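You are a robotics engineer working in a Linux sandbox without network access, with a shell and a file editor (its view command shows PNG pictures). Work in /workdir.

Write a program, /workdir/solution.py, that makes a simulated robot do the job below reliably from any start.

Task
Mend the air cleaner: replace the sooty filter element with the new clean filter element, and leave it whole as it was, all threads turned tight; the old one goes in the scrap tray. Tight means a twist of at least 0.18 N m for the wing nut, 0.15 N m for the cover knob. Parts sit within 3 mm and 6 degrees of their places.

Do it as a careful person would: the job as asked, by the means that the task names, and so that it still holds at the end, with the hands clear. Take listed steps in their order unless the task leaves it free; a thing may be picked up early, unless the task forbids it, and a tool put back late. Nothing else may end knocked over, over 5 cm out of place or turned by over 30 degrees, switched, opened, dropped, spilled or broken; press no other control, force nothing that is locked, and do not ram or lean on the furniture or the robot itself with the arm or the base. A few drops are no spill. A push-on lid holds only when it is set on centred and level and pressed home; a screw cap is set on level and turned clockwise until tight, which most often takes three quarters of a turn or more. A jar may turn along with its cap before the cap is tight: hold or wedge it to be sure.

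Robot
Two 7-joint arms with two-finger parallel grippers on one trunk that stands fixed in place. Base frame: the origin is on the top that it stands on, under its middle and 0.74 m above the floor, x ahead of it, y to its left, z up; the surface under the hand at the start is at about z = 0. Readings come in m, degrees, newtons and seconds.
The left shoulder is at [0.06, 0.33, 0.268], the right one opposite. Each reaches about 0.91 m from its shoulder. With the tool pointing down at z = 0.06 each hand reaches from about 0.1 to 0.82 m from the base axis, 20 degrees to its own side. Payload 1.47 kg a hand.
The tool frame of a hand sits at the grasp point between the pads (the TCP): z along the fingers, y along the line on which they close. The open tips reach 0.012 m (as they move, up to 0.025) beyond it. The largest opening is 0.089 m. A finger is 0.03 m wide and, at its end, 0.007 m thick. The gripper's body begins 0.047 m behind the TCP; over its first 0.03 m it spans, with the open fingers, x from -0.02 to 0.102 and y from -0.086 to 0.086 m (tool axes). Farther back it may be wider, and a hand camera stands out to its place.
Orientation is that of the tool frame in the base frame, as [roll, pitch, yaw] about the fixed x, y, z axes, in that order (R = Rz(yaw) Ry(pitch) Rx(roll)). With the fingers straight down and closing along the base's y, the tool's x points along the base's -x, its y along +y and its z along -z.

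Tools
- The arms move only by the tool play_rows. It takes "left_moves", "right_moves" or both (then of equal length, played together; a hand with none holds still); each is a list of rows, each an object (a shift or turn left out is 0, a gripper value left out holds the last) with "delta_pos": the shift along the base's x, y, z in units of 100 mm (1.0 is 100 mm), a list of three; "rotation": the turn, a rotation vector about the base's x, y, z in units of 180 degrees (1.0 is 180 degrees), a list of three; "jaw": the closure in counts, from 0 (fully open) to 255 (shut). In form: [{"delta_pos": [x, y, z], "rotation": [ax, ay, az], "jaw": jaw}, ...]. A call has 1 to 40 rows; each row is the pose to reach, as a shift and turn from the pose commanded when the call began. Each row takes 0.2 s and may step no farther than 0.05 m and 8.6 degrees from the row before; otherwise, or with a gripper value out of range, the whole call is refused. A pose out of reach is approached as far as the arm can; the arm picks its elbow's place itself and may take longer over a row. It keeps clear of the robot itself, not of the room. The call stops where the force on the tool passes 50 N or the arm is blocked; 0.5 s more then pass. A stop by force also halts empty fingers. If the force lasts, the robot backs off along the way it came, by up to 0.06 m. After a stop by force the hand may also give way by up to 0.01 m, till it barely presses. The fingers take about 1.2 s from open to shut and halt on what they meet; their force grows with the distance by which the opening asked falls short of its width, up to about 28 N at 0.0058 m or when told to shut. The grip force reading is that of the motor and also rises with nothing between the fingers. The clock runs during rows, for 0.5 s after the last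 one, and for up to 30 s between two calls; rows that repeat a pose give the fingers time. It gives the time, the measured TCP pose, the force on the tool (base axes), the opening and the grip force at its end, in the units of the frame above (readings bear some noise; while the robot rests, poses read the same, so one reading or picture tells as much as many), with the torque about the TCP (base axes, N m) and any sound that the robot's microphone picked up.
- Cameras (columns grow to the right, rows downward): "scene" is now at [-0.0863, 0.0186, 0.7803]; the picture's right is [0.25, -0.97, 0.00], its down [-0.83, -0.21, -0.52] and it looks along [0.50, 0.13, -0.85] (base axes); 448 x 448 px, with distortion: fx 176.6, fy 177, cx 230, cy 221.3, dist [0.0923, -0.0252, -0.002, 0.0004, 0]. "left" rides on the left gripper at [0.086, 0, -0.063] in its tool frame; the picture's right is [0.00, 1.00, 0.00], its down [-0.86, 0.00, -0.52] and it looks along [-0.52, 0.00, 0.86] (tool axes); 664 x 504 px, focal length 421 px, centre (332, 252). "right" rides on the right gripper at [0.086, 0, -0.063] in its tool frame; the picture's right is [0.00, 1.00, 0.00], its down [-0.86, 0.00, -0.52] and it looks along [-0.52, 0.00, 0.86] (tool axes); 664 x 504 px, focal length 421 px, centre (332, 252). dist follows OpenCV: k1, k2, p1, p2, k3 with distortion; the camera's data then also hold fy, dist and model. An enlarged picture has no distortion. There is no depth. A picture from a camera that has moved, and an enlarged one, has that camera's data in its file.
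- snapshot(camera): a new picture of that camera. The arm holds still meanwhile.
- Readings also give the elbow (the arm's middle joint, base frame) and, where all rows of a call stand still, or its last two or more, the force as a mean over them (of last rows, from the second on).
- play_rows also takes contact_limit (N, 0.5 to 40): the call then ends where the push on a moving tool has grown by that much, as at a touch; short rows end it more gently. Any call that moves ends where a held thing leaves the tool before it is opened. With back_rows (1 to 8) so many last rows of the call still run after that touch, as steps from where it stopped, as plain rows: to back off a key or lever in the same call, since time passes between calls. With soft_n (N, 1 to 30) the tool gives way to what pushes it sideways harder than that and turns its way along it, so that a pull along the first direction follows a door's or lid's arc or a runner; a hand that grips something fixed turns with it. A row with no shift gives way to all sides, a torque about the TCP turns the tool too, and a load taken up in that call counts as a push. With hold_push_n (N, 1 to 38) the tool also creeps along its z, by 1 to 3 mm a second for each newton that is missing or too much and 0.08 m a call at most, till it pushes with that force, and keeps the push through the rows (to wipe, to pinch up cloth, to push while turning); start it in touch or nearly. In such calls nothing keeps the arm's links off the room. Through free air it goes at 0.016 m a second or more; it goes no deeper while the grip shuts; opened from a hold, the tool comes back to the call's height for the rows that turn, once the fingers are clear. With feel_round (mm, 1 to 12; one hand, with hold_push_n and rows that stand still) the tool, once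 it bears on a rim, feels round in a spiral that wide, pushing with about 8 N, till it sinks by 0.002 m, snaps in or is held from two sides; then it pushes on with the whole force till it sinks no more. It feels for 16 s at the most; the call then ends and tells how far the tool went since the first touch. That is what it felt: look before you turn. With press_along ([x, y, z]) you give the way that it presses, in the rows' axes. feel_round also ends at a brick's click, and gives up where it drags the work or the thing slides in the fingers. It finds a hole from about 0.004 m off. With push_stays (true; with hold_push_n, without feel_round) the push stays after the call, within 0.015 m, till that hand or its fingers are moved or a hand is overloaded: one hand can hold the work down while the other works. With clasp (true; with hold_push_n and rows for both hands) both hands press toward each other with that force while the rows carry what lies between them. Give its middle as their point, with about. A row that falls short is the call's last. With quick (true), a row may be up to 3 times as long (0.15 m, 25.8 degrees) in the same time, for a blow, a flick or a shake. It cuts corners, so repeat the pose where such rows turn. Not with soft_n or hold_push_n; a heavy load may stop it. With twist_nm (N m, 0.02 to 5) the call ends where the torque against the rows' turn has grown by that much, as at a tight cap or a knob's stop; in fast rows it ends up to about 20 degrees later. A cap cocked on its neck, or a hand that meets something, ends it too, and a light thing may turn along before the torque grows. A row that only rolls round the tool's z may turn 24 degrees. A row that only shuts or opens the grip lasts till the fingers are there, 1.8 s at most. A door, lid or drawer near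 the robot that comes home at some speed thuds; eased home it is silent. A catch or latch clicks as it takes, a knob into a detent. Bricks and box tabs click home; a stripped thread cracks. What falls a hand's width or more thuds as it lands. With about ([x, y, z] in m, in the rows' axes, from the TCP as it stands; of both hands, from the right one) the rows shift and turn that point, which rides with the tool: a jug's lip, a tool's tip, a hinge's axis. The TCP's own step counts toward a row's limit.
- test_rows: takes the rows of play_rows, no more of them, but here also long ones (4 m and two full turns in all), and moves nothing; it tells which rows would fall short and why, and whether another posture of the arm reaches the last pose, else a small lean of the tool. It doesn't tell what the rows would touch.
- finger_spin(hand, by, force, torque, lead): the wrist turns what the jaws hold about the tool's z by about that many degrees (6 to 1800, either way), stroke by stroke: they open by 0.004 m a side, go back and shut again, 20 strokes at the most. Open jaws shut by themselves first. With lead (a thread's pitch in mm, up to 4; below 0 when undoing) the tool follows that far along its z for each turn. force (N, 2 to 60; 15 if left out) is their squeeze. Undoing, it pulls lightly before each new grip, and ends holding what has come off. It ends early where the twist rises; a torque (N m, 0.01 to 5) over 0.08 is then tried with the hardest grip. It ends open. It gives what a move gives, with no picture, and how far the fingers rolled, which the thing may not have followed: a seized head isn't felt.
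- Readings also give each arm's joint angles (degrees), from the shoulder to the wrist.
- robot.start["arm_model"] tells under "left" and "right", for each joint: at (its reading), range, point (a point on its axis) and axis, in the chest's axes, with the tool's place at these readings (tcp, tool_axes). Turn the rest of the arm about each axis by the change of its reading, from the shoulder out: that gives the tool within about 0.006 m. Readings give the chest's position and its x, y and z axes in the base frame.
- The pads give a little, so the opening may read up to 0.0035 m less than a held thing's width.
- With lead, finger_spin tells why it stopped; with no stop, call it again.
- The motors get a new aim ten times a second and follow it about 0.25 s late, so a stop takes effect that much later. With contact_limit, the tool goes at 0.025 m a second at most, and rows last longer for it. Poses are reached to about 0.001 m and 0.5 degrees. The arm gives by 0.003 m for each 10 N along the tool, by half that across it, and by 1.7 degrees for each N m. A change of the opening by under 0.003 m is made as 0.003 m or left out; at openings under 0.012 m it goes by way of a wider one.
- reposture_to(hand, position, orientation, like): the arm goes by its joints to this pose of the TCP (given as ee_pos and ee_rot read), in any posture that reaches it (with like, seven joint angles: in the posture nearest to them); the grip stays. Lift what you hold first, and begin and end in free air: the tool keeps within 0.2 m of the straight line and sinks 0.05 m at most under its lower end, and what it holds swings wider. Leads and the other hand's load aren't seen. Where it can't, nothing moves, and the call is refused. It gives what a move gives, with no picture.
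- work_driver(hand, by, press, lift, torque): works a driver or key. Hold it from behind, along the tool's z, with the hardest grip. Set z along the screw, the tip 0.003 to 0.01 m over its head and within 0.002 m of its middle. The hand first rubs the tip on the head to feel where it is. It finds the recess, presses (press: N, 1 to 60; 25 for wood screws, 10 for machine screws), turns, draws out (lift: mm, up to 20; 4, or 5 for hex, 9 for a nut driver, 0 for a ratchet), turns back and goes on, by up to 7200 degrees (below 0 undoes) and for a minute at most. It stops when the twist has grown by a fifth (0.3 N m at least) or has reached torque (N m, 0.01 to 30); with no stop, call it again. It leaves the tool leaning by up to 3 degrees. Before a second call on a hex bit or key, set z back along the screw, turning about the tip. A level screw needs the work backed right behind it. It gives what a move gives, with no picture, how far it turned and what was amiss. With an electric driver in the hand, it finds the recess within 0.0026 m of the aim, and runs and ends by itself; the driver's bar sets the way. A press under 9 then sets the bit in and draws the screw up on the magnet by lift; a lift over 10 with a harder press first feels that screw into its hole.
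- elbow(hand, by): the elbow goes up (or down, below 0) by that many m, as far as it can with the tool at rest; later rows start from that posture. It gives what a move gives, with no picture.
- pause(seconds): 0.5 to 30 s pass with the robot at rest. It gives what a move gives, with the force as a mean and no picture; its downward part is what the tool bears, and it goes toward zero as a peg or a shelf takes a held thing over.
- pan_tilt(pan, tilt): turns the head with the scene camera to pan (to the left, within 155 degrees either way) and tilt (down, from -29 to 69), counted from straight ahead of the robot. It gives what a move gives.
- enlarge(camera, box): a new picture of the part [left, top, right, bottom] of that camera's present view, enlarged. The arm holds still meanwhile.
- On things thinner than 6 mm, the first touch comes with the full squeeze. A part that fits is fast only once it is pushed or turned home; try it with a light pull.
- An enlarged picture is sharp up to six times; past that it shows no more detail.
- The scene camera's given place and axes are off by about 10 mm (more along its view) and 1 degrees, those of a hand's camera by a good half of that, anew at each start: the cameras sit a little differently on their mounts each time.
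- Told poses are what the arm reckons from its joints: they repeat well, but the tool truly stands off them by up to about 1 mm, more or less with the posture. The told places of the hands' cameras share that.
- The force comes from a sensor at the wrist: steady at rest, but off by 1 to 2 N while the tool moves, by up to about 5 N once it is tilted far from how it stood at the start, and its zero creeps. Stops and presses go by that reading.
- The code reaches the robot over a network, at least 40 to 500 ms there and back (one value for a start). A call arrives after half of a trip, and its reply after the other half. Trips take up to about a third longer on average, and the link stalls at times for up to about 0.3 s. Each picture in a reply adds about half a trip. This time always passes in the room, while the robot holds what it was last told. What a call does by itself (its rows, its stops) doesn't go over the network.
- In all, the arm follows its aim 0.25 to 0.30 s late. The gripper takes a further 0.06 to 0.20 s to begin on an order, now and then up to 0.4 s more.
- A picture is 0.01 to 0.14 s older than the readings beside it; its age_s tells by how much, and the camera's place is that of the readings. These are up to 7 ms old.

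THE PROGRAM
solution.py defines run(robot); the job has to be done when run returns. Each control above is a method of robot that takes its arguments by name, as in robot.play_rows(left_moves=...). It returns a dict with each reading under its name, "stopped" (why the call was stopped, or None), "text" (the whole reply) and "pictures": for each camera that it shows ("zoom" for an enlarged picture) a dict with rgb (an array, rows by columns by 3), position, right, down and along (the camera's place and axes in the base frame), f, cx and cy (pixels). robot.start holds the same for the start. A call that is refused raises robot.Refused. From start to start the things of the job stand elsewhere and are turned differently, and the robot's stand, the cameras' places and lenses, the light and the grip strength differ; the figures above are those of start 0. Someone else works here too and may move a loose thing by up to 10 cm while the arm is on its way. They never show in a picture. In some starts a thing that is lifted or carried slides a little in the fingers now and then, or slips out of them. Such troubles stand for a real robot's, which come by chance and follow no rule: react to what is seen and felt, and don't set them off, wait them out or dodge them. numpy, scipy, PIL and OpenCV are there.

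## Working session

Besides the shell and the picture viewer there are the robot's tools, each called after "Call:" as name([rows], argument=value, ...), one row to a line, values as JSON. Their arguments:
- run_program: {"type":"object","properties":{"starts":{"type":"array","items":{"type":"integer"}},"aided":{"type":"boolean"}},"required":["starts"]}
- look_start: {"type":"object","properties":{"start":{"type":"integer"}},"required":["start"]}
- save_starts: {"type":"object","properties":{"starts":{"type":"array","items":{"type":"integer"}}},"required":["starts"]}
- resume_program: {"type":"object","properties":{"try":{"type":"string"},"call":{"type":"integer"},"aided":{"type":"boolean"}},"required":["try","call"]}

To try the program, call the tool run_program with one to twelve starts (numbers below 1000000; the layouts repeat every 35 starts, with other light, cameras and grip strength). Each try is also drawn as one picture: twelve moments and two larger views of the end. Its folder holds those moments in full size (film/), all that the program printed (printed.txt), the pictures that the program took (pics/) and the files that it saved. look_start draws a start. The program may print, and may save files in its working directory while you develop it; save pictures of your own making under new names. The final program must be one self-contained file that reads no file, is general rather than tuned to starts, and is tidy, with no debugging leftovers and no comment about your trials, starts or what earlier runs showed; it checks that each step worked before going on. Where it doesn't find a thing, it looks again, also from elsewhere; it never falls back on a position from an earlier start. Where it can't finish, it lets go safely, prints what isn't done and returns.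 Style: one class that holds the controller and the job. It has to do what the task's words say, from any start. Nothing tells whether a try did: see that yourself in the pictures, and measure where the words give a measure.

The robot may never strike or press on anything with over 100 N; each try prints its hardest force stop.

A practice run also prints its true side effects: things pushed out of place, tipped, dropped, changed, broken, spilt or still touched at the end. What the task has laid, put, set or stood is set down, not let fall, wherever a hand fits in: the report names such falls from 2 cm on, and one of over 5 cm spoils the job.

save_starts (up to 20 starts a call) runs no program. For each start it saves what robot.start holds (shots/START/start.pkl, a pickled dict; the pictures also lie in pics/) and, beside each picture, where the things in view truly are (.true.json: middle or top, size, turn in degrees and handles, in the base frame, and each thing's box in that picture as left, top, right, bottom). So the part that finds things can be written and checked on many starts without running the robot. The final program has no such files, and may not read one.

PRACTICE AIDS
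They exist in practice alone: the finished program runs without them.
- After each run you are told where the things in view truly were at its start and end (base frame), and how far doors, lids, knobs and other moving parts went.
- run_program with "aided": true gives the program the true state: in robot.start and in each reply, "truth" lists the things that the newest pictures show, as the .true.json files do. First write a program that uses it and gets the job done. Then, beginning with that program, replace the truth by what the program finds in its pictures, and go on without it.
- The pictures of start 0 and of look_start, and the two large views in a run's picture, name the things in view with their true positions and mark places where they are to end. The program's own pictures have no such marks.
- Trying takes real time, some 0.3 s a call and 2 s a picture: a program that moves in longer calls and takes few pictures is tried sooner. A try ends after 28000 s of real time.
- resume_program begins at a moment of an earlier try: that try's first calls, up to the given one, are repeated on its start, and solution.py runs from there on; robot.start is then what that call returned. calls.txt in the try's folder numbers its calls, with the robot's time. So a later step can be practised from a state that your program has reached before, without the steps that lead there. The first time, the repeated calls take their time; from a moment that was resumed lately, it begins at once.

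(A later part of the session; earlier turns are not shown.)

```bash
cd /workdir; cat src/60_taking.py src/65_placing.py src/70_fitting.py
```

```text
    # ------------------------------------------------------------------ taking parts

    def upright(self, pose, z=0.0):
        return self.frame(*pose[:2, 3], z, self.yaw_of(pose))

    def place_of(self, name):
        return self.things["cleaner"] @ self.stack[name] if name in self.stack else self.things[name]

    def forget(self, name):
        (self.stack if name in self.stack else self.things).pop(name)

    def grip(self, name, yaw=0.0, lean=0.0):
        """The grip on a standing part with this turn and lean of the hand. An upright one is best,
        and so is the one with which the part came off the cleaner."""
        part = PARTS[name]
        height = part["grip"] - PADS + 0.013 * abs(np.sin(np.radians(lean)))
        height -= part.get("deeper", 0) * (name not in self.stack)
        pads = self.frame(part.get("slack", 0) * lean / 60, 0, height, 0, lean, 180)
        change = abs(self.wrap(yaw - self.grasps.get(name, yaw)))
        return Grip(self.frame(yaw=yaw) @ pads @ self.frame(z=-PADS), part["span"], part["opening"],
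                    abs(lean) / 12 + (0 if change < 1 else 4 if change > 179 else 30))

    def backed_off(self, station, distance):
        """The station that lies back from this one on the steepest way between the jaws."""
        across = self.tool_frame(station)[:3, 1]
        way = UP[:3] - across * across[2]
        return station + np.append(distance * way / np.linalg.norm(way), np.zeros(3))

    def grasp_paths(self, name, pose, leans=UPRIGHT):
        """For each way to take a part, the stations that the hand has to pass, and its grip."""
        threaded = name in self.stack and "twist" in PARTS[name]
        if name in self.things and self.fallen(pose):
            grips = self.pinches(name, pose)
        else:
            pose = self.upright(pose, pose[2, 3])
            yaws = np.arange(0, 360, 15) - self.yaw_of(pose) if threaded else PARTS[name]["yaws"]
            grips = [self.grip(name, yaw, lean) for yaw, lean in itertools.product(yaws, leans)]
        if not grips:
            return np.zeros((0, 3, 6)), grips
        foot = self.lowest(name, pose)
        low = np.array([self.station_at(pose @ grip.pose) for grip in grips])
        high = low + UP * (CLEAR_Z - foot if foot > ALOFT else 0.08)
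        near = np.array([self.backed_off(station, 0.045) for station in low])
        stops = (high, near, low, low + HALF_TURN, high + HALF_TURN)
        return np.stack(stops[:5 if threaded else 3], axis=1), grips

    def in_the_way(self, name):
        """What the hand can't keep clear of when it takes a part."""
        return name, *self.surroundings(name, self.place_of(name))[1]

    def effort(self, hand, paths, opening, ignore):
        """How awkward the best of these paths is for an arm; infinite if it can follow none."""
        choices = self.best_postures(hand, paths, self.hand_balls(opening), ignore,
                                     other_posture=self.rests.get(self.other(hand)))
        return choices[0][2] if choices else np.inf

    def effort_to_take(self, hand, name, leans=UPRIGHT):
        paths, grips = self.grasp_paths(name, self.place_of(name), leans)
        if not grips:
            return np.inf
        return self.effort(hand, paths, max(grip.opening for grip in grips), self.in_the_way(name))

    def sight_cleaner(self, view):
        """Measure the cleaner anew, since the arm's reckoning varies a little with its posture."""
        pose, merit = self.measure([view], [("cleaner", np.eye(4))], self.things["cleaner"],
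                                   (0.003, 0.003, 0.002, 0.6, 0, 0), self.mounted() + view["held"])
        if merit > 0.5:
            self.things["cleaner"] = self.upright(pose)

    def sight_on_cleaner(self, view, name):
        """Measure the uppermost part on the cleaner; tell whether it shows about at its seat."""
        self.refine_mount(view["hand"], [view])
        self.sight_cleaner(view)
        others = [(other, pose) for other, pose in self.mounted() if other != name]
        threaded = "twist" in PARTS[name]
        reach = ((0.0005, 0.0005, 0.005, PARTS[name]["period"] / 2, 0, 0) if threaded
                 else (0.004, 0.004, 0.005, 8, 3, 3))
        pose, merit = self.measure([view], [(name, np.eye(4))], self.place_of(name), reach, others,
                                   ("cleaner",))
        if merit > SURE:
            self.note_mounted(name, pose)
        return merit > SURE

    def note_mounted(self, name, pose):
        """Note how a part sits on the cleaner. A threaded one can only be somewhere on the stud."""
        pose = np.linalg.inv(self.things["cleaner"]) @ pose
        if "twist" in PARTS[name]:
            pose = self.frame(z=max(pose[2, 3], PARTS[name]["seat"] - 0.0005), yaw=self.yaw_of(pose))
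        self.stack[name] = pose

    def sight_on_table(self, view, name):
        """Measure a loose thing; tell whether it shows about where and as it is expected."""
        last = self.things[name]
        base = self.upright(last, last[2, 3])
        lie = np.linalg.inv(base) @ last
        turn = PARTS[name]["period"] / 2 if "twist" in PARTS[name] and not self.fallen(last) else 20
        around, ignore = self.surroundings(name, last)
        pose, merit = self.measure([view], [(name, lie)], base, (0.016, 0.016, 0.0015, turn, 0, 0),
                                   around + view["held"], ignore)
        if merit > SURE:
            self.things[name] = self.upright(pose, last[2, 3]) @ lie
        return merit > SURE

    def line_up(self, hand, name, leans):
        """Bring the open hand over a part and look. Returns the path and the grip, or two None."""
        blind = []
        for _ in range(3):
            paths, grips = self.grasp_paths(name, self.place_of(name), leans)
            if not grips:
                break
            prices = np.array([grip.price for grip in grips], float)
            for yaw in blind:
                prices += 10 * (np.abs(self.wrap(paths[:, 0, 3] - yaw)) < 50)
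            k = self.approach(hand, paths, max(grip.opening for grip in grips),
                              self.in_the_way(name), prices)
            if k is None:
                break
            self.set_jaws(hand, grips[k].opening)
            view, here = self.look(hand), self.station(hand)
            if (self.sight_on_cleaner if name in self.stack else self.sight_on_table)(view, name):
                for path, grip in zip(*self.grasp_paths(name, self.place_of(name), leans)):
                    if (np.abs(self.wrap(path[0, 3:] - here[3:])).sum() < 7.5
                            and np.linalg.norm(path[0, :2] - here[:2]) < 0.012):
                        return path, grip
            else:
                blind.append(here[3])
                if name in self.things or len(blind) == 2:
                    self.find(hand, name)
        return None, None

    def take(self, hand, name, leans):
        """Grasp a part and lift it, off its thread if it has one; tell whether the hand has it."""
        path, grip = self.line_up(hand, name, leans)
        if path is None:
            return False
        part, on_cleaner = PARTS[name], name in self.stack
        self.spans[hand] = grip.span
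        self.move(hand, path[0])
        self.move(hand, path[1] + UP * on_cleaner * max(0, 0.215 - path[1, 2]))
        self.move(hand, path[2], step=0.005, contact_limit=6)
        taken = np.linalg.norm(self.station(hand)[:3] - path[2, :3]) < 0.003
        if taken and on_cleaner and "twist" in part:
            taken, grip = self.unscrew(hand, name), self.grip(name)
        elif taken:
            self.set_jaws(hand, grip.span - 0.005 if "soft" in part else 0.0)
            taken = self.feels(hand)
        if not taken:
            self.let_go(hand, grip.opening, path[0, 2])
            return False
        if on_cleaner and "twist" not in part:
            self.grasps.setdefault(name, self.yaw_of(grip.pose))
        self.loads[hand] = name, np.linalg.inv(grip.pose)
        self.forget(name)
        self.move_to_height(hand, path[0, 2], step=0.01)
        self.check_load()
        return True

    def feels(self, hand):
        """Whether the jaws press on something of the right breadth; in doubt, they feel twice."""
        for _ in range(2):
            if (-0.008 < self.width(hand) - self.spans[hand] < 0.005
                    and self.state[hand + "_grip_force"] > 0.6):
                return True
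            self.call("pause", seconds=0.5)
        return False

    def holder(self):
        return next((hand for hand in SIDE if self.loads[hand]), None)

    def check_load(self):
        if self.holder() and not self.feels(self.holder()):
            raise self.Slipped

    def askew(self, hand):
        """Whether the load sits otherwise in the jaws than it does in a plain upright grip."""
        name, held = self.loads[hand]
        grip = np.linalg.inv(held)
        sag, least = grip[2, 3] - PARTS[name]["grip"], -0.006 - PARTS[name].get("deeper", 0)
        return np.hypot(*grip[:2, 3]) > 0.006 or not least < sag < 0.012 or self.tilt_of(grip @ FLIP) > 8

    def sight_load(self, hand, view):
        """Measure how the load sits in the jaws, which may squeeze it flatter."""
        name, best = self.loads[hand][0], SURE
        squeeze = np.diag([1, self.width(hand) / self.spans[hand] if "soft" in PARTS[name] else 1, 1, 1])
        for play in (3, PARTS[name].get("play", 3)):
            held = self.loads[hand][1]
            pose, merit = self.measure([view], [(name, squeeze @ FLIP @ held)], view["tool"] @ FLIP,
                                       (0.008, 0.0015, 0.012, play, 12, 0))
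            if merit > best:
                best, view["held"] = merit, [(name, pose @ FLIP @ held)]
                self.loads[hand] = name, np.linalg.inv(view["tool"]) @ pose @ FLIP @ held
            if merit > 0.75:
                break

    def carry(self, hand, paths, ignore=(), prices=0.0):
        """Take the load to the start of one of the paths and see how it sits in the jaws there.
        Returns the path's number and the view, or two None."""
        k = self.approach(hand, paths, ignore=ignore, prices=prices)
        self.check_load()
        if k is None:
            return None, None
        view = self.look(hand)
        self.sight_load(hand, view)
        return k, view

    # ------------------------------------------------------------------ setting parts down

    def station_for(self, hand, pose):
        """The station at which the load has this pose."""
        return self.station_at(pose @ np.linalg.inv(self.loads[hand][1]))

    def lower(self, hand, z, guarded):
        """Sink till the load touches, which is expected at height z. Returns how much higher it
        did. An early touch counts only if it is felt twice."""
        self.check_load()
        blocked = self.station(hand)[2] > z + guarded and not self.move_to_height(hand, z + guarded)
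        short = self.station(hand)[2] - z
        for _ in range(0 if blocked and short > guarded + 0.01 else 5):
            if short < 0.008 or self.move_to_height(hand, z + 0.006, step=0.004, contact_limit=4):
                self.move_to_height(hand, z - 0.005, step=0.002, contact_limit=3)
            self.check_load()
            before, short = short, self.station(hand)[2] - z
            if short < 0.003 or short > before - 0.0015:
                break
        return short

    def let_go(self, hand, opening, height):
        """Open the jaws and rise to a height, with the hand upright again if it leant but little."""
        self.loads[hand] = None
        self.set_jaws(hand, opening)
        clear = self.backed_off(self.station(hand), RETREAT)
        self.move(hand, clear, step=0.012)
        tilted = self.tilt_of(self.frame(*clear)) > 10
        self.move(hand, [*clear[:2], max(height, clear[2]), clear[3], *clear[4:] * tilted])

    def set_down(self, hand, pose):
        """Rest the load on the table or in the tray, at a pose under the hand, and let go of it."""
        name, goal, hover = self.loads[hand][0], self.station_for(hand, pose), self.station(hand)[2]
        self.move(hand, [*goal[:2], hover, *goal[3:]])
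        if self.lower(hand, goal[2], 0.035) > 0.016:
            self.move_to_height(hand, hover)
            self.shun(pose)
            return False
        opening = self.spans[hand] + 0.016 if self.askew(hand) else PARTS[name]["opening"]
        self.let_go(hand, opening, goal[2] + 0.08)
        self.things[name] = pose
        return True

    def drop_paths(self, grip, poses):
        """The paths on which a hand looks at these places, sets a part down there and leaves."""
        low = np.array([self.station_at(pose @ grip) for pose in poses])
        return np.stack([low + 0.21 * UP, low, [self.backed_off(each, RETREAT) for each in low]], axis=1)

    def resting_pose(self, hand):
        name, held = self.loads[hand]
        return self.rightest(name, np.linalg.inv(held), self.spans[hand])

    def set_aside(self, hand, heir=None):
        """Set the load down on bare table, where the heir, if there is one, can take it upright.
        What can't be held upright is left leaning so that it tips onto its foot."""
        name, held = self.loads[hand]
        spots, lie = self.spots({hand, heir or hand}, name), self.resting_pose(hand)
        for first in range(0, len(spots), 6):
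            offers = [(self.frame(*spot, yaw), price + 25 * self.fallen(lie) * self.at(self.brink, spot))
                      for spot, price in spots[first:first + 6] for yaw in range(0, 360, 45)]
            if heir:
                offers = self.within_reach(heir, name, offers)
            if not offers:
                continue
            poses, prices = zip(*offers)
            k, view = self.carry(hand, self.drop_paths(lie @ np.linalg.inv(held), poses), prices=prices)
            if view:
                self.note_table(view)
                pose = poses[k] @ self.resting_pose(hand)
                unplanned = np.abs(self.station_for(hand, pose) - self.station(hand))[4:].sum() > 15
                if unplanned or self.at(self.leeway(name), poses[k][:3, 3]) < 0.004:
                    return False
                if not self.set_down(hand, pose):
                    return False
                if self.fallen(self.things[name]) or not self.sight_on_table(self.look(hand), name):
                    self.find(hand, name)
                return True
        return False

    def within_reach(self, hand, name, offers):
        """Those of the offered poses at which a hand could take a part, priced by its effort."""
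        paths = [self.grasp_paths(name, pose)[0] for pose, _ in offers]
        choices = self.best_postures(hand, np.concatenate(paths),
                                     self.hand_balls(PARTS[name]["opening"]), height=SAFE_Z,
                                     other_posture=self.rests.get(self.other(hand)))
        efforts = {k // len(paths[0]): cost for k, _, cost in reversed(choices)}
        return [(offers[k][0], offers[k][1] + cost) for k, cost in efforts.items()]

    def tray_poses(self):
        return [self.things["tray"] @ self.frame(x, y, TRAY_FLOOR + 0.0008 * abs(tilt), yaw + flip, tilt)
                for x, y, yaw, tilt in IN_TRAY for flip in (0, 180)]

    def scrap(self, hand):
        """Stand the load in the scrap tray, and check that it is in there."""
        (name, held), before = self.loads[hand], self.things["tray"]
        if self.askew(hand):
            self.set_aside(hand, hand)
            return False
        prices = np.repeat(np.abs(IN_TRAY) @ (60, 60, 0.05, 0.3), 2)
        k, view = self.carry(hand, self.drop_paths(np.linalg.inv(held), self.tray_poses()),
                             ("tray",), prices)
        if view is None:
            return False
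        if not self.sight_on_table(view, "tray"):
            self.find(hand, "tray")
            return False
        if (abs(self.wrap(self.yaw_of(self.things["tray"]) - self.yaw_of(before))) > 25
                or not self.set_down(hand, self.tray_poses()[k])):
            return False
        self.things[name] = self.upright(self.things[name], TRAY_FLOOR)
        view = self.look(hand)
        for each in ("tray", name):
            if not self.sight_on_table(view, each):
                self.find(hand, each)
        cloud = self.apply(np.linalg.inv(self.things["tray"]) @ self.place_of(name), self.shape(name)[2])
        return bool(np.all(np.abs(cloud[:, :2]) < np.array(PARTS["tray"]["size"][:2]) / 2 + 0.004))

    # ------------------------------------------------------------------ fitting parts

    def seat_of(self, name, yaw):
        """Where a part belongs on the cleaner; the sleeve has to follow the element."""
        below = self.stack.get("new element", np.eye(4)) if name == "sleeve" else np.eye(4)
        return self.things["cleaner"] @ self.upright(below, PARTS[name]["seat"]) @ self.frame(yaw=yaw)

    def seated(self, name):
        """Whether a part on the cleaner was last seen at its seat."""
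        x, y, z, yaw, pitch, roll = self.numbers_of(self.stack[name])
        turn = 0.0 if "twist" in PARTS[name] else self.wrap(yaw, 180)
        return (np.linalg.norm([x, y, z - PARTS[name]["seat"]]) < 0.0027
                and np.linalg.norm([turn, pitch, roll]) < 4.5)

    def fit(self, hand):
        """Put the load on the cleaner, screw it tight if it has a thread, and check how it sits."""
        name = self.loads[hand][0]
        part, threaded = PARTS[name], "twist" in PARTS[name]
        if self.askew(hand):
            self.set_aside(hand, hand)
            return False
        yaws = range(0, 360, 15) if threaded else (0, 180)
        low = np.array([self.station_for(hand, self.seat_of(name, yaw)) for yaw in yaws])
        high = low + UP * (CLEAR_Z - part["seat"])
        stops = (high, low, low - HALF_TURN, high - HALF_TURN) if threaded else (high, low)
        prices = (0, 8) if name in self.grasps else 0
        k, view = self.carry(hand, np.stack(stops, axis=1), ("cleaner",), prices)
        if view is None or self.askew(hand):
            return False
        self.sight_cleaner(view)
        seat = self.seat_of(name, yaws[k])
        if threaded:
            seat = seat @ self.frame(yaw=low[k, 3] - self.station_for(hand, seat)[3])
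        goal = self.station_for(hand, seat)
        self.move(hand, [*goal[:2], high[k, 2], *goal[3:]])
        if not self.slip_on(hand, name, seat, goal) or threaded and not self.screw_on(hand, name, seat):
            self.move_to_height(hand, high[k, 2], step=0.01)
            return False
        self.let_go(hand, part["opening"], CLEAR_Z + 0.02)
        self.stack[name] = np.linalg.inv(self.things["cleaner"]) @ seat
        return self.sight_on_cleaner(self.look(hand), name) and self.seated(name)

    def slip_on(self, hand, name, seat, goal):
        """Bring the load down over the stud, to its seat or its thread; tell whether it got there.
        The sleeve slides the last bit by itself, as the palm has to stay over the stud. A stiff
        part that catches feels for the way in, and the seat is moved to where that is found."""
        part = PARTS[name]
        z, guarded = goal[2] + 0.0045 * ("twist" in part), 0.183 - part["seat"]
        if "soft" in part:
            self.lower(hand, max(z, OVER_STUD), guarded)
            return self.station(hand)[2] < z + 0.019
        if self.lower(hand, z, guarded) > (0.002 if "twist" in part else 0.003):
            self.play(hand, [self.station(hand)], hold_push_n=5, feel_round=4)
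            self.aim[hand] = self.tool(hand)
            self.check_load()
            seat[:2, 3] += self.station(hand)[:2] - goal[:2]
        return self.station(hand)[2] < z + 0.003

    # ------------------------------------------------------------------ threads

    def roll(self, hand, turn, lead=0.0, **options):
        """Turn the hand about the upright through its grasp point, following a thread."""
        here = self.plumb(*self.station(hand)[:4])
        goal = here + self.plumb(0, 0, lead * turn / 360, turn)
        return self.play(hand, self.line(here, goal, turn=23), **options)

    def wind(self, hand, start, turn, **options):
        """Turn a part on its thread, and shift start towards where the stud draws the hand."""
        done = self.roll(hand, turn, LEAD, **options)
        start[:2] += np.clip((self.tool(hand)[:2, 3] - start[:2]) / 2, -0.001, 0.001)
        return done

    def regrip(self, hand, name, start, turn):
        """Let go of a threaded part, roll back by about this turn to start, and shut the jaws."""
        here = self.station(hand)
        centred = self.plumb(*start[:3], here[3])
        back = self.plumb(*start[:3], here[3] + turn + self.wrap(start[3] - here[3] - turn))
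        self.play(hand, [PARTS[name]["opening"], *self.line(here, centred),
                         *self.line(centred, back, turn=23), 0.0])

    def on_thread(self, hand):
        """Whether what the jaws hold resists a light pull."""
        force, height, z = self.force(hand)[2], self.tool(hand)[2, 3], self.station(hand)[2]
        self.move_to_height(hand, z + 0.003)
        resists = self.force(hand)[2] < force - 2.5 and self.tool(hand)[2, 3] < height + 0.0007
        resists = resists or not self.move_to_height(hand, z + 0.008, step=0.002, contact_limit=4)
        if resists:
            self.move_to_height(hand, z)
        return resists

    def unscrew(self, hand, name):
        """Undo a thread by half turns, till a light pull lifts the part."""
        start = self.station(hand)
        ahead = (self.yaw_of(self.place_of(name)) - start[3]) % PARTS[name]["period"]
        self.roll(hand, ahead)
        self.set_jaws(hand, 0.0)
        for count in range(25):
            if not (self.wind(hand, start, 180 if count else 180 - ahead) and self.feels(hand)):
                return False
            if not self.on_thread(hand):
                return True
            start[2] += LEAD / 2 * (count < 13)
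            self.regrip(hand, name, start, -180)
        return False

    def twist(self, hand):
        return self.state[hand + "_ft_torque"][2]

    def start_thread(self, hand, seat):
        """Turn the load half round about its own axis; tell whether its thread has taken."""
        circle = np.array([self.station_for(hand, seat @ self.frame(yaw=-yaw))
                           for yaw in np.arange(0, 181, 7.5)])
        circle[:, 2] = self.station(hand)[2] - 0.0007
        for _ in range(2):
            self.play(hand, circle)
            if self.on_thread(hand):
                return True
            self.play(hand, circle[::-1] + 0.002 * UP)
        return False

    def screw_on(self, hand, name, seat):
        """Run the load down its thread by half turns and tighten it by small ones. The twist is
        read right after each of those, since the pads creep, and judged by the last three."""
        start = self.plumb(*seat[:2, 3], seat[2, 3] + PARTS[name]["grip"] + 0.001, self.station(hand)[3])
        if not self.start_thread(hand, seat):
            return False
        idle = []
        for _ in range(24):
            self.regrip(hand, name, start, 180)
            idle.append(self.twist(hand))
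            if self.wind(hand, start, -180, twist_nm=0.12):
                continue
            twists = [0.0, 0.0]
            while (left := 90 + self.wrap(self.station(hand)[3] - start[3] + 90)) > 2:
                if not self.roll(hand, -min(left, 4)):
                    return False
                twists.append(self.twist(hand) - np.median(idle))
                if np.mean(twists[-3:]) > PARTS[name]["twist"]:
                    print(f"The {name} is tightened to {np.mean(twists[-3:]):.2f} N m.")
                    return True
        return False
```

```bash
cd /workdir; cat src/20_motion.py
```

```text
    # ------------------------------------------------------------------ geometry

    @staticmethod
    def wrap(angle, period=360.0):
        return (angle + period / 2) % period - period / 2

    @staticmethod
    def frame(x=0.0, y=0.0, z=0.0, yaw=0.0, pitch=0.0, roll=0.0):
        pose = np.eye(4)
        pose[:3, :3] = Rotation.from_euler("xyz", [roll, pitch, yaw], degrees=True).as_matrix()
        pose[:3, 3] = x, y, z
        return pose

    @staticmethod
    def numbers_of(pose):
        """The x, y, z, yaw, pitch and roll of a pose."""
        return np.append(pose[:3, 3], Rotation.from_matrix(pose[:3, :3]).as_euler("ZYX", degrees=True))

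    @staticmethod
    def apply(pose, points):
        return np.asarray(points) @ pose[:3, :3].T + pose[:3, 3]

    @staticmethod
    def yaw_of(pose):
        return float(np.degrees(np.arctan2(pose[1, 0], pose[0, 0])))

    def tool_frame(self, station):
        return self.frame(*station) @ FLIP

    def station_at(self, tool):
        return self.numbers_of(tool @ FLIP)

    @staticmethod
    def plumb(x, y, z, yaw):
        """The station of a hand that points straight down."""
        return np.array([x, y, z, yaw, 0, 0])

    @staticmethod
    def tilt_of(pose):
        return float(np.degrees(np.arccos(np.clip(pose[2, 2], -1, 1))))

    @staticmethod
    def tip_reach(width):
        """How far the finger tips reach beyond the grasp point at this opening."""
        return float(np.interp(width, [0.015, 0.03, 0.045, 0.06, 0.075, OPEN],
                               [0.0255, 0.0251, 0.0239, 0.0213, 0.0173, 0.0124]))

    # ------------------------------------------------------------------ model of the arms

    def build_arm(self, hand):
        """Note an arm's joints in the base frame, and hang the balls on its links."""
        model, start = self.robot.start["arm_model"][hand], self.robot.start
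        chest = np.eye(4)
        chest[:3, :3], chest[:3, 3] = np.transpose(start["chest axes"]), start["chest position"]
        axes = np.array(model["axis"]) @ chest[:3, :3].T
        axes /= np.linalg.norm(axes, axis=1)[:, None]
        cross = np.cross(np.eye(3), axes[:, None])
        arm = self.arms[hand] = {
            "at": np.radians(model["at"]), "range": np.radians(model["range"]), "axes": axes,
            "points": self.apply(chest, model["point"]), "cross": cross, "cross2": cross @ cross,
            "tcp": self.apply(chest, model["tcp"]),
            "tool": chest[:3, :3] @ np.transpose(model["tool_axes"])}
        arm["range"][[3, 5], 0] = np.radians([38, 0])
        turns, shifts = self.links(hand, np.radians([[0, 0, 0, 180, 0, 0, 0]]))
        balls = [(link, turns[0, link].T @ (arm["points"][1] + centre * [1, -SIDE[hand], 1]
                                            - shifts[0, link]), radius)
                 for link, first, last, radius, count in ARM_BALLS
                 for centre in np.linspace(first, last, count)]
        arm["link"], arm["centres"], arm["radii"] = (np.array(column) for column in zip(*balls))

    def links(self, hand, postures):
        """Turn and shift of every link, for a batch of postures."""
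        arm = self.arms[hand]
        angles = (postures - arm["at"])[:, :, None, None]
        own = np.eye(3) + np.sin(angles) * arm["cross"] + (1 - np.cos(angles)) * arm["cross2"]
        steps = arm["points"][:, :, None] - own @ arm["points"][:, :, None]
        turns, shifts = np.empty((len(postures), 8, 3, 3)), np.zeros((len(postures), 8, 3))
        turns[:, 0] = np.eye(3)
        for joint in range(7):
            shifts[:, joint + 1] = shifts[:, joint] + (turns[:, joint] @ steps[:, joint])[..., 0]
            turns[:, joint + 1] = turns[:, joint] @ own[:, joint]
        return turns, shifts

    def tools(self, hand, postures):
        """The tool's pose in each posture."""
        turns, shifts = self.links(hand, postures)
        poses = np.tile(np.eye(4), (len(postures), 1, 1))
        poses[:, :3, :3] = turns[:, 7] @ self.arms[hand]["tool"]
        poses[:, :3, 3] = turns[:, 7] @ self.arms[hand]["tcp"] + shifts[:, 7]
        return poses

    def step_towards(self, hand, postures, stations):
        """The smallest joint motion towards each station, which is the one that the arm takes."""
        arm = self.arms[hand]
        turns, shifts = self.links(hand, postures)
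        tcp = turns[:, 7] @ arm["tcp"] + shifts[:, 7]
        axes = (turns[:, :7] @ arm["axes"][:, :, None])[..., 0]
        points = (turns[:, :7] @ arm["points"][:, :, None])[..., 0] + shifts[:, :7]
        jacobian = np.concatenate([np.cross(axes, tcp[:, None] - points), axes], axis=2)
        wanted = Rotation.from_euler("ZYX", stations[:, 3:], degrees=True).as_matrix() * [1, -1, -1]
        twist = Rotation.from_matrix(wanted @ (turns[:, 7] @ arm["tool"]).transpose(0, 2, 1))
        error = np.concatenate([stations[:, :3] - tcp, twist.as_rotvec()], axis=1)
        gram = jacobian.transpose(0, 2, 1) @ jacobian + 1e-5 * np.eye(6)
        step = (jacobian @ np.linalg.solve(gram, error[:, :, None]))[..., 0]
        step /= np.maximum(1, np.abs(step).max(axis=1) / 0.7)[:, None]
        return postures + step, np.linalg.norm(error[:, :3], axis=1)

    def postures_at(self, hand, stations, count):
        """Random postures at each station, and the station that each is for."""
        index = np.repeat(np.arange(len(stations)), count)
        goals = stations[index]
        spread = np.radians([0, 40, 75, 25, 30, 25, 120])
        postures = WORKING[0] + spread * self.random.normal(size=(len(goals), 7))
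        away = goals[:, :2] - self.arms[hand]["points"][1, :2]
        postures[:, 0] = np.arctan2(away[:, 1], away[:, 0]) * self.arms[hand]["axes"][0, 2]
        postures[:, 0] -= postures[:, 2]
        for _ in range(14):
            postures, error = self.step_towards(hand, postures, goals)
        postures = self.wrap(postures - WORKING[0], 2 * np.pi) + WORKING[0]
        low, high = self.arms[hand]["range"].T
        good = (error < 5e-4) & np.all((postures > low) & (postures < high), axis=1)
        good &= np.abs(postures[:, 4]) < 1.8
        return postures[good], index[good]

    def hand_balls(self, width, load=None):
        """The hand at this opening, with what it holds, as balls in the tool frame."""
        reach, balls = self.tip_reach(width), list(HAND_BALLS)
        for side in (1, -1):
            balls += [(0, side * (0.044 + width / 3), -0.062, 0.017),
                      (0, side * (width / 2 + 0.007), reach - 0.042, 0.016),
                      (0.009, side * (width / 2 + 0.003), reach - 0.007, 0.007),
                      (-0.009, side * (width / 2 + 0.003), reach - 0.007, 0.007)]
        if load:
            name, pose = load
            length, breadth, height = PARTS[name]["size"]
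            radius = min(breadth, height + 0.01) / 2
            spread = [np.linspace(radius - half, half - radius, 3 if half > 1.5 * radius else 1)
                      for half in (length / 2, breadth / 2)]
            balls += [(*self.apply(pose, (x, y, min(radius, height / 2))), 0.9 * radius)
                      for x, y in itertools.product(*spread)]
        return np.array(balls)

    def balls(self, hand, postures, tool_balls):
        arm = self.arms[hand]
        turns, shifts = self.links(hand, postures)
        link = np.concatenate([arm["link"], np.full(len(tool_balls), 7)])
        local = np.concatenate([arm["centres"], tool_balls[:, :3] @ arm["tool"].T + arm["tcp"]])
        centres = np.concatenate([local[link == k] @ turns[:, k].transpose(0, 2, 1)
                                  + shifts[:, k, None] for k in range(8)], axis=1)
        return centres, np.concatenate([arm["radii"], tool_balls[:, 3]]), link

    def balls_now(self, hand, posture=None):
        posture = self.posture(hand) if posture is None else posture
        centres, radii, link = self.balls(hand, posture[None], self.hand_balls(self.width(hand)))
        return centres[0], radii, link

    # ------------------------------------------------------------------ clearance

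    def room(self, ignore=(), held=()):
        """The mast and all known things as rounded boxes: pose, half sizes, rounding."""
        boxes = [(self.frame(*centre, pitch=lean), half, rounding)
                 for centre, half, rounding, lean in MAST]
        mounted = self.mounted() if "cleaner" in set(self.things) - set(ignore) else []
        for name, pose in (*self.things.items(), *mounted, *held):
            if name not in ignore:
                boxes += [(pose @ self.frame(*centre, roll=lean), half, rounding)
                          for centre, half, rounding, lean in self.boxes_of(name)]
        return boxes

    @staticmethod
    def boxes_of(name):
        if "boxes" in PARTS[name]:
            return PARTS[name]["boxes"]
        length, breadth, height = PARTS[name]["size"]
        return [((0, 0, height / 2), (length / 2, breadth / 2, height / 2), 0.0, 0)]

    @staticmethod
    def box_distance(points, box):
        pose, half, rounding = box
        local = (points - pose[:3, 3].astype(points.dtype)) @ pose[:3, :3].astype(points.dtype)
        outside = np.maximum(np.abs(local) - np.asarray(half, points.dtype), 0)
        return np.sqrt(np.einsum("...i,...i->...", outside, outside)) - rounding

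    @staticmethod
    def ball_gaps(centres, radii, others, other_radii):
        squares = (np.einsum("...i,...i->...", centres, centres)[..., None]
                   + np.einsum("...i,...i->...", others, others)[..., None, :]
                   - 2 * centres @ np.swapaxes(others, -1, -2))
        gaps = np.sqrt(np.maximum(squares, 0)) - (radii[:, None] + other_radii).astype(np.float32)
        return gaps.reshape(len(centres), -1).min(axis=1)

    def clearance(self, hand, postures, tool_balls, ignore=(), other_posture=None):
        """The least gap to the room and the robot in each posture; joint limits count as gaps."""
        if len(postures) > BATCH:
            return np.concatenate([self.clearance(hand, half, tool_balls, ignore, other_posture)
                                   for half in np.array_split(postures, 2)])
        centres, radii, link = self.balls(hand, postures, tool_balls)
        centres = centres.astype(np.float32)
        low, high = self.arms[hand]["range"].T
        gaps = np.minimum(postures - low, high - postures) * [0.1, 0.1, 0.1, 0.2, 0.1, 0.1, 0.1]
        gap = gaps.min(axis=1) - 0.002
        moving, far, near = link >= 2, link >= 5, link <= 3
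        flat = np.ascontiguousarray(centres[:, moving])
        for box in self.room(ignore):
            gap = np.minimum(gap, (self.box_distance(flat, box) - radii[moving]).min(axis=1))
        body = np.arange(len(link)) < len(self.arms[hand]["link"]) + len(HAND_BALLS)
        lowest = centres[..., 2] - radii - np.interp(link, [4, 5, 7], [0.08, 0.05, 0.01])
        gap = np.minimum(gap, lowest[:, moving & body].min(axis=1))
        gap = np.minimum(gap, self.ball_gaps(centres[:, far], radii[far],
                                             centres[:, near], radii[near]))
        others, other_radii, _ = self.balls_now(self.other(hand), other_posture)
        return np.minimum(gap, self.ball_gaps(flat, radii[moving], others.astype(np.float32),
                                              other_radii))

    @staticmethod
    def judge(gaps, leaving):
        """The least gap and the cost of each track. An arm may leave a place that is too narrow."""
        if leaving:
            fading = np.maximum(0, 1 - np.arange(len(gaps)) / 6)[:, None]
            gaps = gaps + fading * np.maximum(0, 3 * SCANT - gaps[0])
        crowding = np.maximum(0, 1 - gaps / AMPLE) ** 2
        return gaps.min(axis=0), 10 * (crowding.mean(axis=0) + crowding.max(axis=0))

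    def rehearse(self, hand, postures, paths, tool_balls, ignore=(), other_posture=None,
                 leaving=False):
        """Follow a batch of paths in thought: the last postures, least gaps and costs."""
        track, jerk = [postures], [np.zeros(len(postures))]
        for begin, end in zip(paths.transpose(1, 0, 2), paths.transpose(1, 0, 2)[1:]):
            count = int(np.ceil(np.abs((end - begin) / [0.035, 0.035, 0.04, 20, 9, 9]).max() - 1e-6))
            for share in np.arange(1, count + 1) / max(count, 1):
                for _ in range(2):
                    postures, error = self.step_towards(hand, postures,
                                                        begin + share * (end - begin))
                swing = np.abs(postures - track[-1])[:, :6].max(axis=1)
                jerk.append(np.maximum(swing / 0.55, error / 0.015))
                track.append(postures)
        gaps = self.clearance(hand, np.concatenate(track), tool_balls, ignore, other_posture)
        gaps = np.minimum(gaps.reshape(len(track), -1), 0.05 * (1 - np.array(jerk)))
        gaps, costs = self.judge(gaps, leaving)
        return postures, gaps, costs + self.exposure(hand, paths)

    def exposure(self, hand, paths):
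        """The price of carrying a load on these paths where, if it slipped, it would be lost."""
        if not self.loads[hand]:
            return 0.0
        risks = self.at(self.brink, np.linspace(paths[:, :-1], paths[:, 1:], 8)).mean(axis=0)
        return 15 * np.sum(risks * (0.04 + np.linalg.norm(np.diff(paths[..., :3], axis=1), axis=2)), axis=1)

    # ------------------------------------------------------------------ commands

    def call(self, control, **arguments):
        reply = getattr(self.robot, control)(**arguments)
        if "time" in reply:
            self.state.update(reply)
        if "left the tool" in (reply.get("stopped") or ""):
            self.check_load()
        return reply

    @staticmethod
    def other(hand):
        return "left" if hand == "right" else "right"

    def posture(self, hand):
        return np.radians(self.state[hand + "_joint angles"])

    def width(self, hand):
        return self.state[hand + "_width"]

    def force(self, hand):
        return np.array(self.state[hand + "_wrist_force"])

    def tool(self, hand):
        roll, pitch, yaw = self.state[hand + "_ee_rot"]
        return self.frame(*self.state[hand + "_ee_pos"], yaw, pitch, roll)

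    def station(self, hand):
        """The station that the hand was last sent to."""
        return self.station_at(self.aim[hand])

    def rows(self, hand, steps):
        """A row for each step, which is a station or an opening of the jaws, and the last pose."""
        origin = pose = self.aim[hand]
        rows, last = [], np.zeros(3)
        for step in steps:
            pose = pose if np.isscalar(step) else self.tool_frame(step)
            turn = Rotation.from_matrix(pose[:3, :3] @ origin[:3, :3].T).as_rotvec() / np.pi
            if np.linalg.norm(turn - last) > 1:
                turn *= 1 - 2 / np.linalg.norm(turn)
            last = turn
            rows.append({"delta_pos": (10 * (pose[:3, 3] - origin[:3, 3])).round(6).tolist(),
                         "rotation": turn.round(6).tolist()})
            if np.isscalar(step):
                rows[-1]["jaw"] = int(np.clip(round(255 * (1 - step / OPEN)), 0, 255))
        return {hand + "_moves": rows}, pose

    def play(self, hand, steps, **options):
        """Go through some steps; tell whether all of them were reached."""
        for first in range(0, len(steps), 40):
            rows, pose = self.rows(hand, steps[first:first + 40])
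            reply = self.call("play_rows", **rows, **options)
            if reply["stopped"] or "out of reach" in reply["text"]:
                self.aim[hand] = self.tool(hand)
                return False
            self.aim[hand] = pose
        return True

    def first_fault(self, hand, path):
        """The first leg of a path that the robot says it can't follow, or None."""
        legs = [self.line(begin, end, 0.3, 45) for begin, end in zip(path, path[1:])]
        rows, _ = self.rows(hand, [step for leg in legs for step in leg][:40])
        try:
            fault = re.search(r"fall short: row (\d+)", self.call("test_rows", **rows)["text"])
        except self.robot.Refused:
            return None
        return fault and int(np.searchsorted(np.cumsum([len(leg) for leg in legs]), int(fault[1])))

    @staticmethod
    def line(begin, end, step=0.04, turn=8.0):
        span = np.subtract(end, begin)
        angle = np.hypot(abs(span[3]) + abs(span[5]), span[4])
        count = int(np.ceil(max(np.linalg.norm(span[:3]) / step, angle / turn, 1)))
        return [begin + span * k / count for k in range(1, count + 1)]

    def move(self, hand, station, step=0.04, **options):
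        """Go straight to a station, turning the short way round."""
        here, goal = self.station(hand), np.array(station, float)
        goal[3] = here[3] + self.wrap(goal[3] - here[3])
        return self.play(hand, self.line(here, goal, step), **options)

    def move_to_height(self, hand, z, **options):
        goal = self.station(hand)
        goal[2] = z
        return self.move(hand, goal, **options)

    def set_jaws(self, hand, width):
        self.play(hand, [width])
        return self.width(hand)

    def reposture(self, hand, station, posture):
        """Go to a station in about this posture; tell whether the arm got there."""
        x, y, z, yaw, lean, roll = map(float, station)
        try:
            reply = self.call("reposture_to", hand=hand, position=[x, y, z],
                              orientation=[self.wrap(roll + 180), lean, self.wrap(yaw)],
                              like=np.degrees(posture).tolist())
        except self.robot.Refused:
            return False
        self.aim[hand] = self.tool(hand) if reply["stopped"] else self.tool_frame(station)
        self.check_load()
        return not reply["stopped"]

    def swing(self, hand, station, posture, halvings=3):
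        """Go to a station by the joints. A wide arc is halved, or the robot would take a detour."""
        sweep = np.linspace(self.posture(hand), posture, 9)
        tools = self.tools(hand, sweep)
        arc = tools[:, :3, 3]
        bulge = np.linalg.norm(arc - np.linspace(arc[0], arc[-1], 9), axis=1).max()
        if halvings and (bulge > 0.17 or arc[:, 2].min() < arc[[0, -1], 2].min() - 0.04):
            return (self.swing(hand, self.station_at(tools[4]), sweep[4], halvings - 1)
                    and self.swing(hand, station, posture, halvings - 1))
        return self.reposture(hand, station, posture)

    # ------------------------------------------------------------------ planning

    def best_postures(self, hand, options, tool_balls, ignore=(), height=0.0, prices=0.0,
                      liking=WORKING, other_posture=None):
        """Postures from which the options can be done, best first: option, posture and cost."""
        tops = options[:, 0].copy()
        tops[:, 2] = np.maximum(tops[:, 2], height)
        postures, index = self.postures_at(hand, tops, max(24, 240 // len(options)))
        if not len(index):
            return []
        paths = np.concatenate([tops[:, None], options], axis=1)[index]
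        _, gaps, costs = self.rehearse(hand, postures, paths, tool_balls, ignore, other_posture)
        costs += np.abs(postures - liking[0]) @ liking[1] + (np.zeros(len(options)) + prices)[index]
        return [(index[k], postures[k], costs[k]) for k in np.argsort(costs) if gaps[k] > SCANT]

    def best_route(self, hand, options, prices, tool_balls, ignore, detours):
        """The best way by rows to one of the options: cost, gap, option and path, whose fifth
        station is the option's first. Each is tried straight, and then come random detours."""
        here = self.station(hand)
        tries = np.arange(4 * len(options) + detours)
        index, goals = tries % len(options), options[tries % len(options)]
        turns = self.wrap(goals[:, 0, 3] - here[3])
        turns -= np.copysign(360, turns) * (tries // len(options) % 2) * (np.abs(turns) > 60)
        goals[..., 3] += (here[3] + turns - goals[:, 0, 3])[:, None]
        paths = np.linspace(here, goals[:, 0], 3, axis=1)[:, [0, 0, 1, 2, 2]]
        paths[:, 1:4, 2] = paths[..., 2].max(axis=1, keepdims=True)
        paths[:, 1:4, 2] += 0.06 * (tries // len(options) // 2 % 2)[:, None]
        scale = self.random.uniform(size=(detours, 1, 1)) * [0.12, 0.12, 0.08, 50, 0, 0]
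        paths[len(paths) - detours:, 1:4] += scale * self.random.normal(size=(detours, 3, 6))
        paths[:, 1:4, 2] = np.maximum(paths[:, 1:4, 2], paths[:, [0, 4], 2].min(axis=1)[:, None])
        postures = np.tile(self.posture(hand), (len(paths), 1))
        postures, gaps, costs = self.rehearse(hand, postures, paths, tool_balls, leaving=True)
        _, end_gaps, end_costs = self.rehearse(hand, postures, goals, tool_balls, ignore)
        legs = np.diff(paths, axis=1)
        costs += np.maximum(np.linalg.norm(legs[..., :3], axis=2) / 0.2,
                            np.abs(legs[..., 3]) / 40).sum(axis=1) / 2
        costs += end_costs + prices[index] + 0.5 * np.abs(postures[:, [2, 4]]).sum(axis=1)
        gaps = np.minimum(gaps, end_gaps)
        best = np.argmin(costs + 1e3 * (gaps < SCANT))
        return costs[best], gaps[best], index[best], np.vstack([paths[best], goals[best, 1:]])

    def follow(self, hand, path):
        """Go along a route, coming to rest only at its first and last corner."""
        for legs in (path[:2], path[1:4], path[3:5]):
            steps = [step for begin, end in zip(legs, legs[1:]) for step in self.line(begin, end)]
            if np.ptp(legs, axis=0).max() > 1e-3 and not self.play(hand, steps):
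                return False
            self.check_load()
        return True

    def go_by_rows(self, hand, options, tool_balls):
        _, gap, _, path = self.best_route(hand, options, np.zeros(len(options)), tool_balls, (), 100)
        return gap > SCANT and self.follow(hand, path)

    def change_posture(self, hand, choices, options, tool_balls, height):
        """Go by the joints, above everything on the table, to one of the chosen postures."""
        here = self.station(hand)
        if here[2] < height - 0.01:
            tops = np.array([[self.plumb(here[0] + x, here[1] + y, height, here[3])]
                             for x, y in itertools.product((0, 0.09, -0.09), repeat=2)])
            if not self.go_by_rows(hand, tops, tool_balls):
                return False
        choices = choices[:80]
        start, goals = self.posture(hand), np.array([posture for _, posture, _ in choices])
        sweeps = np.linspace(start, goals, 25)
        gaps = self.clearance(hand, sweeps.reshape(-1, 7), tool_balls).reshape(sweeps.shape[:2])
        gaps, costs = self.judge(gaps, True)
        costs += [cost for _, _, cost in choices] + 0.5 * np.abs(goals - start).sum(axis=1)
        costs += 3 * (np.abs(goals[:, 1]) < 0.14)
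        arcs = self.tools(hand, sweeps[::3].reshape(-1, 7))[:, :3, 3].reshape(-1, len(goals), 3)
        costs += self.exposure(hand, arcs.transpose(1, 0, 2))
        for k in [k for k in np.argsort(costs) if gaps[k] > SCANT][:4]:
            goal = options[choices[k][0], 0].copy()
            goal[2] = max(goal[2], height)
            if self.swing(hand, goal, goals[k]):
                return True
            if np.abs(self.posture(hand) - start).max() > 0.05:
                break
        return False

    def approach(self, hand, options, width=None, ignore=(), prices=0.0):
        """Take the hand to the first station of one of the options, each a short path that it has
        to be able to follow from there. Returns the option's number, or None."""
        options = np.array(options, float)
        prices, load = np.zeros(len(options)) + prices, self.loads[hand]
        tool_balls = self.hand_balls(self.width(hand) if width is None else width, load)
        height = SAFE_Z + (max(0.0, load[1][2, 3] - 0.025) if load else 0.0)
        changes, blocked = 0, False
        for _ in range(7):
            for detours in (0, 300):
                cost, gap, k, path = self.best_route(hand, options, prices, tool_balls, ignore, detours)
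                enough = 0.6 * AMPLE if np.ptp(path[:5, :3], axis=0).max() > 0.01 else 2 * SCANT
                poor = blocked or gap < enough or prices[k] > prices.min() + 6
                poor = poor or not detours and np.any(self.exposure(hand, path[None, :5]) > 4)
                if not poor:
                    break
            if changes < 3 and (gap < SCANT or blocked or poor and not changes):
                choices = self.best_postures(hand, options, tool_balls, ignore, height, prices)
                if choices and (gap < SCANT or choices[0][2] + 7 * (not blocked) < cost):
                    changes, blocked = changes + 1, False
                    if not self.change_posture(hand, choices, options, tool_balls, height):
                        self.swing_to(hand, self.mirrored(hand, STANDBY))
                    continue
            if gap < SCANT:
                return None
            fault = self.first_fault(hand, path) if gap < AMPLE else None
            if fault is None and self.follow(hand, path):
                return k
            blocked = True
            prices[k] += 8 if fault is not None and fault > 3 else 2
        return None

    def swing_to(self, hand, stations, liking=WORKING):
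        """Take a hand to one of some high stations, in a roomy posture."""
        options = np.array(stations, float)[:, None]
        tool_balls = self.hand_balls(self.width(hand), self.loads[hand])
        choices = self.best_postures(hand, options, tool_balls, liking=liking)
        if choices and self.change_posture(hand, choices, options, tool_balls, SAFE_Z):
            return True
        if not self.go_by_rows(hand, options, tool_balls):
            return False
        if choices:
            self.change_posture(hand, choices, options, tool_balls, SAFE_Z)
        return True
```

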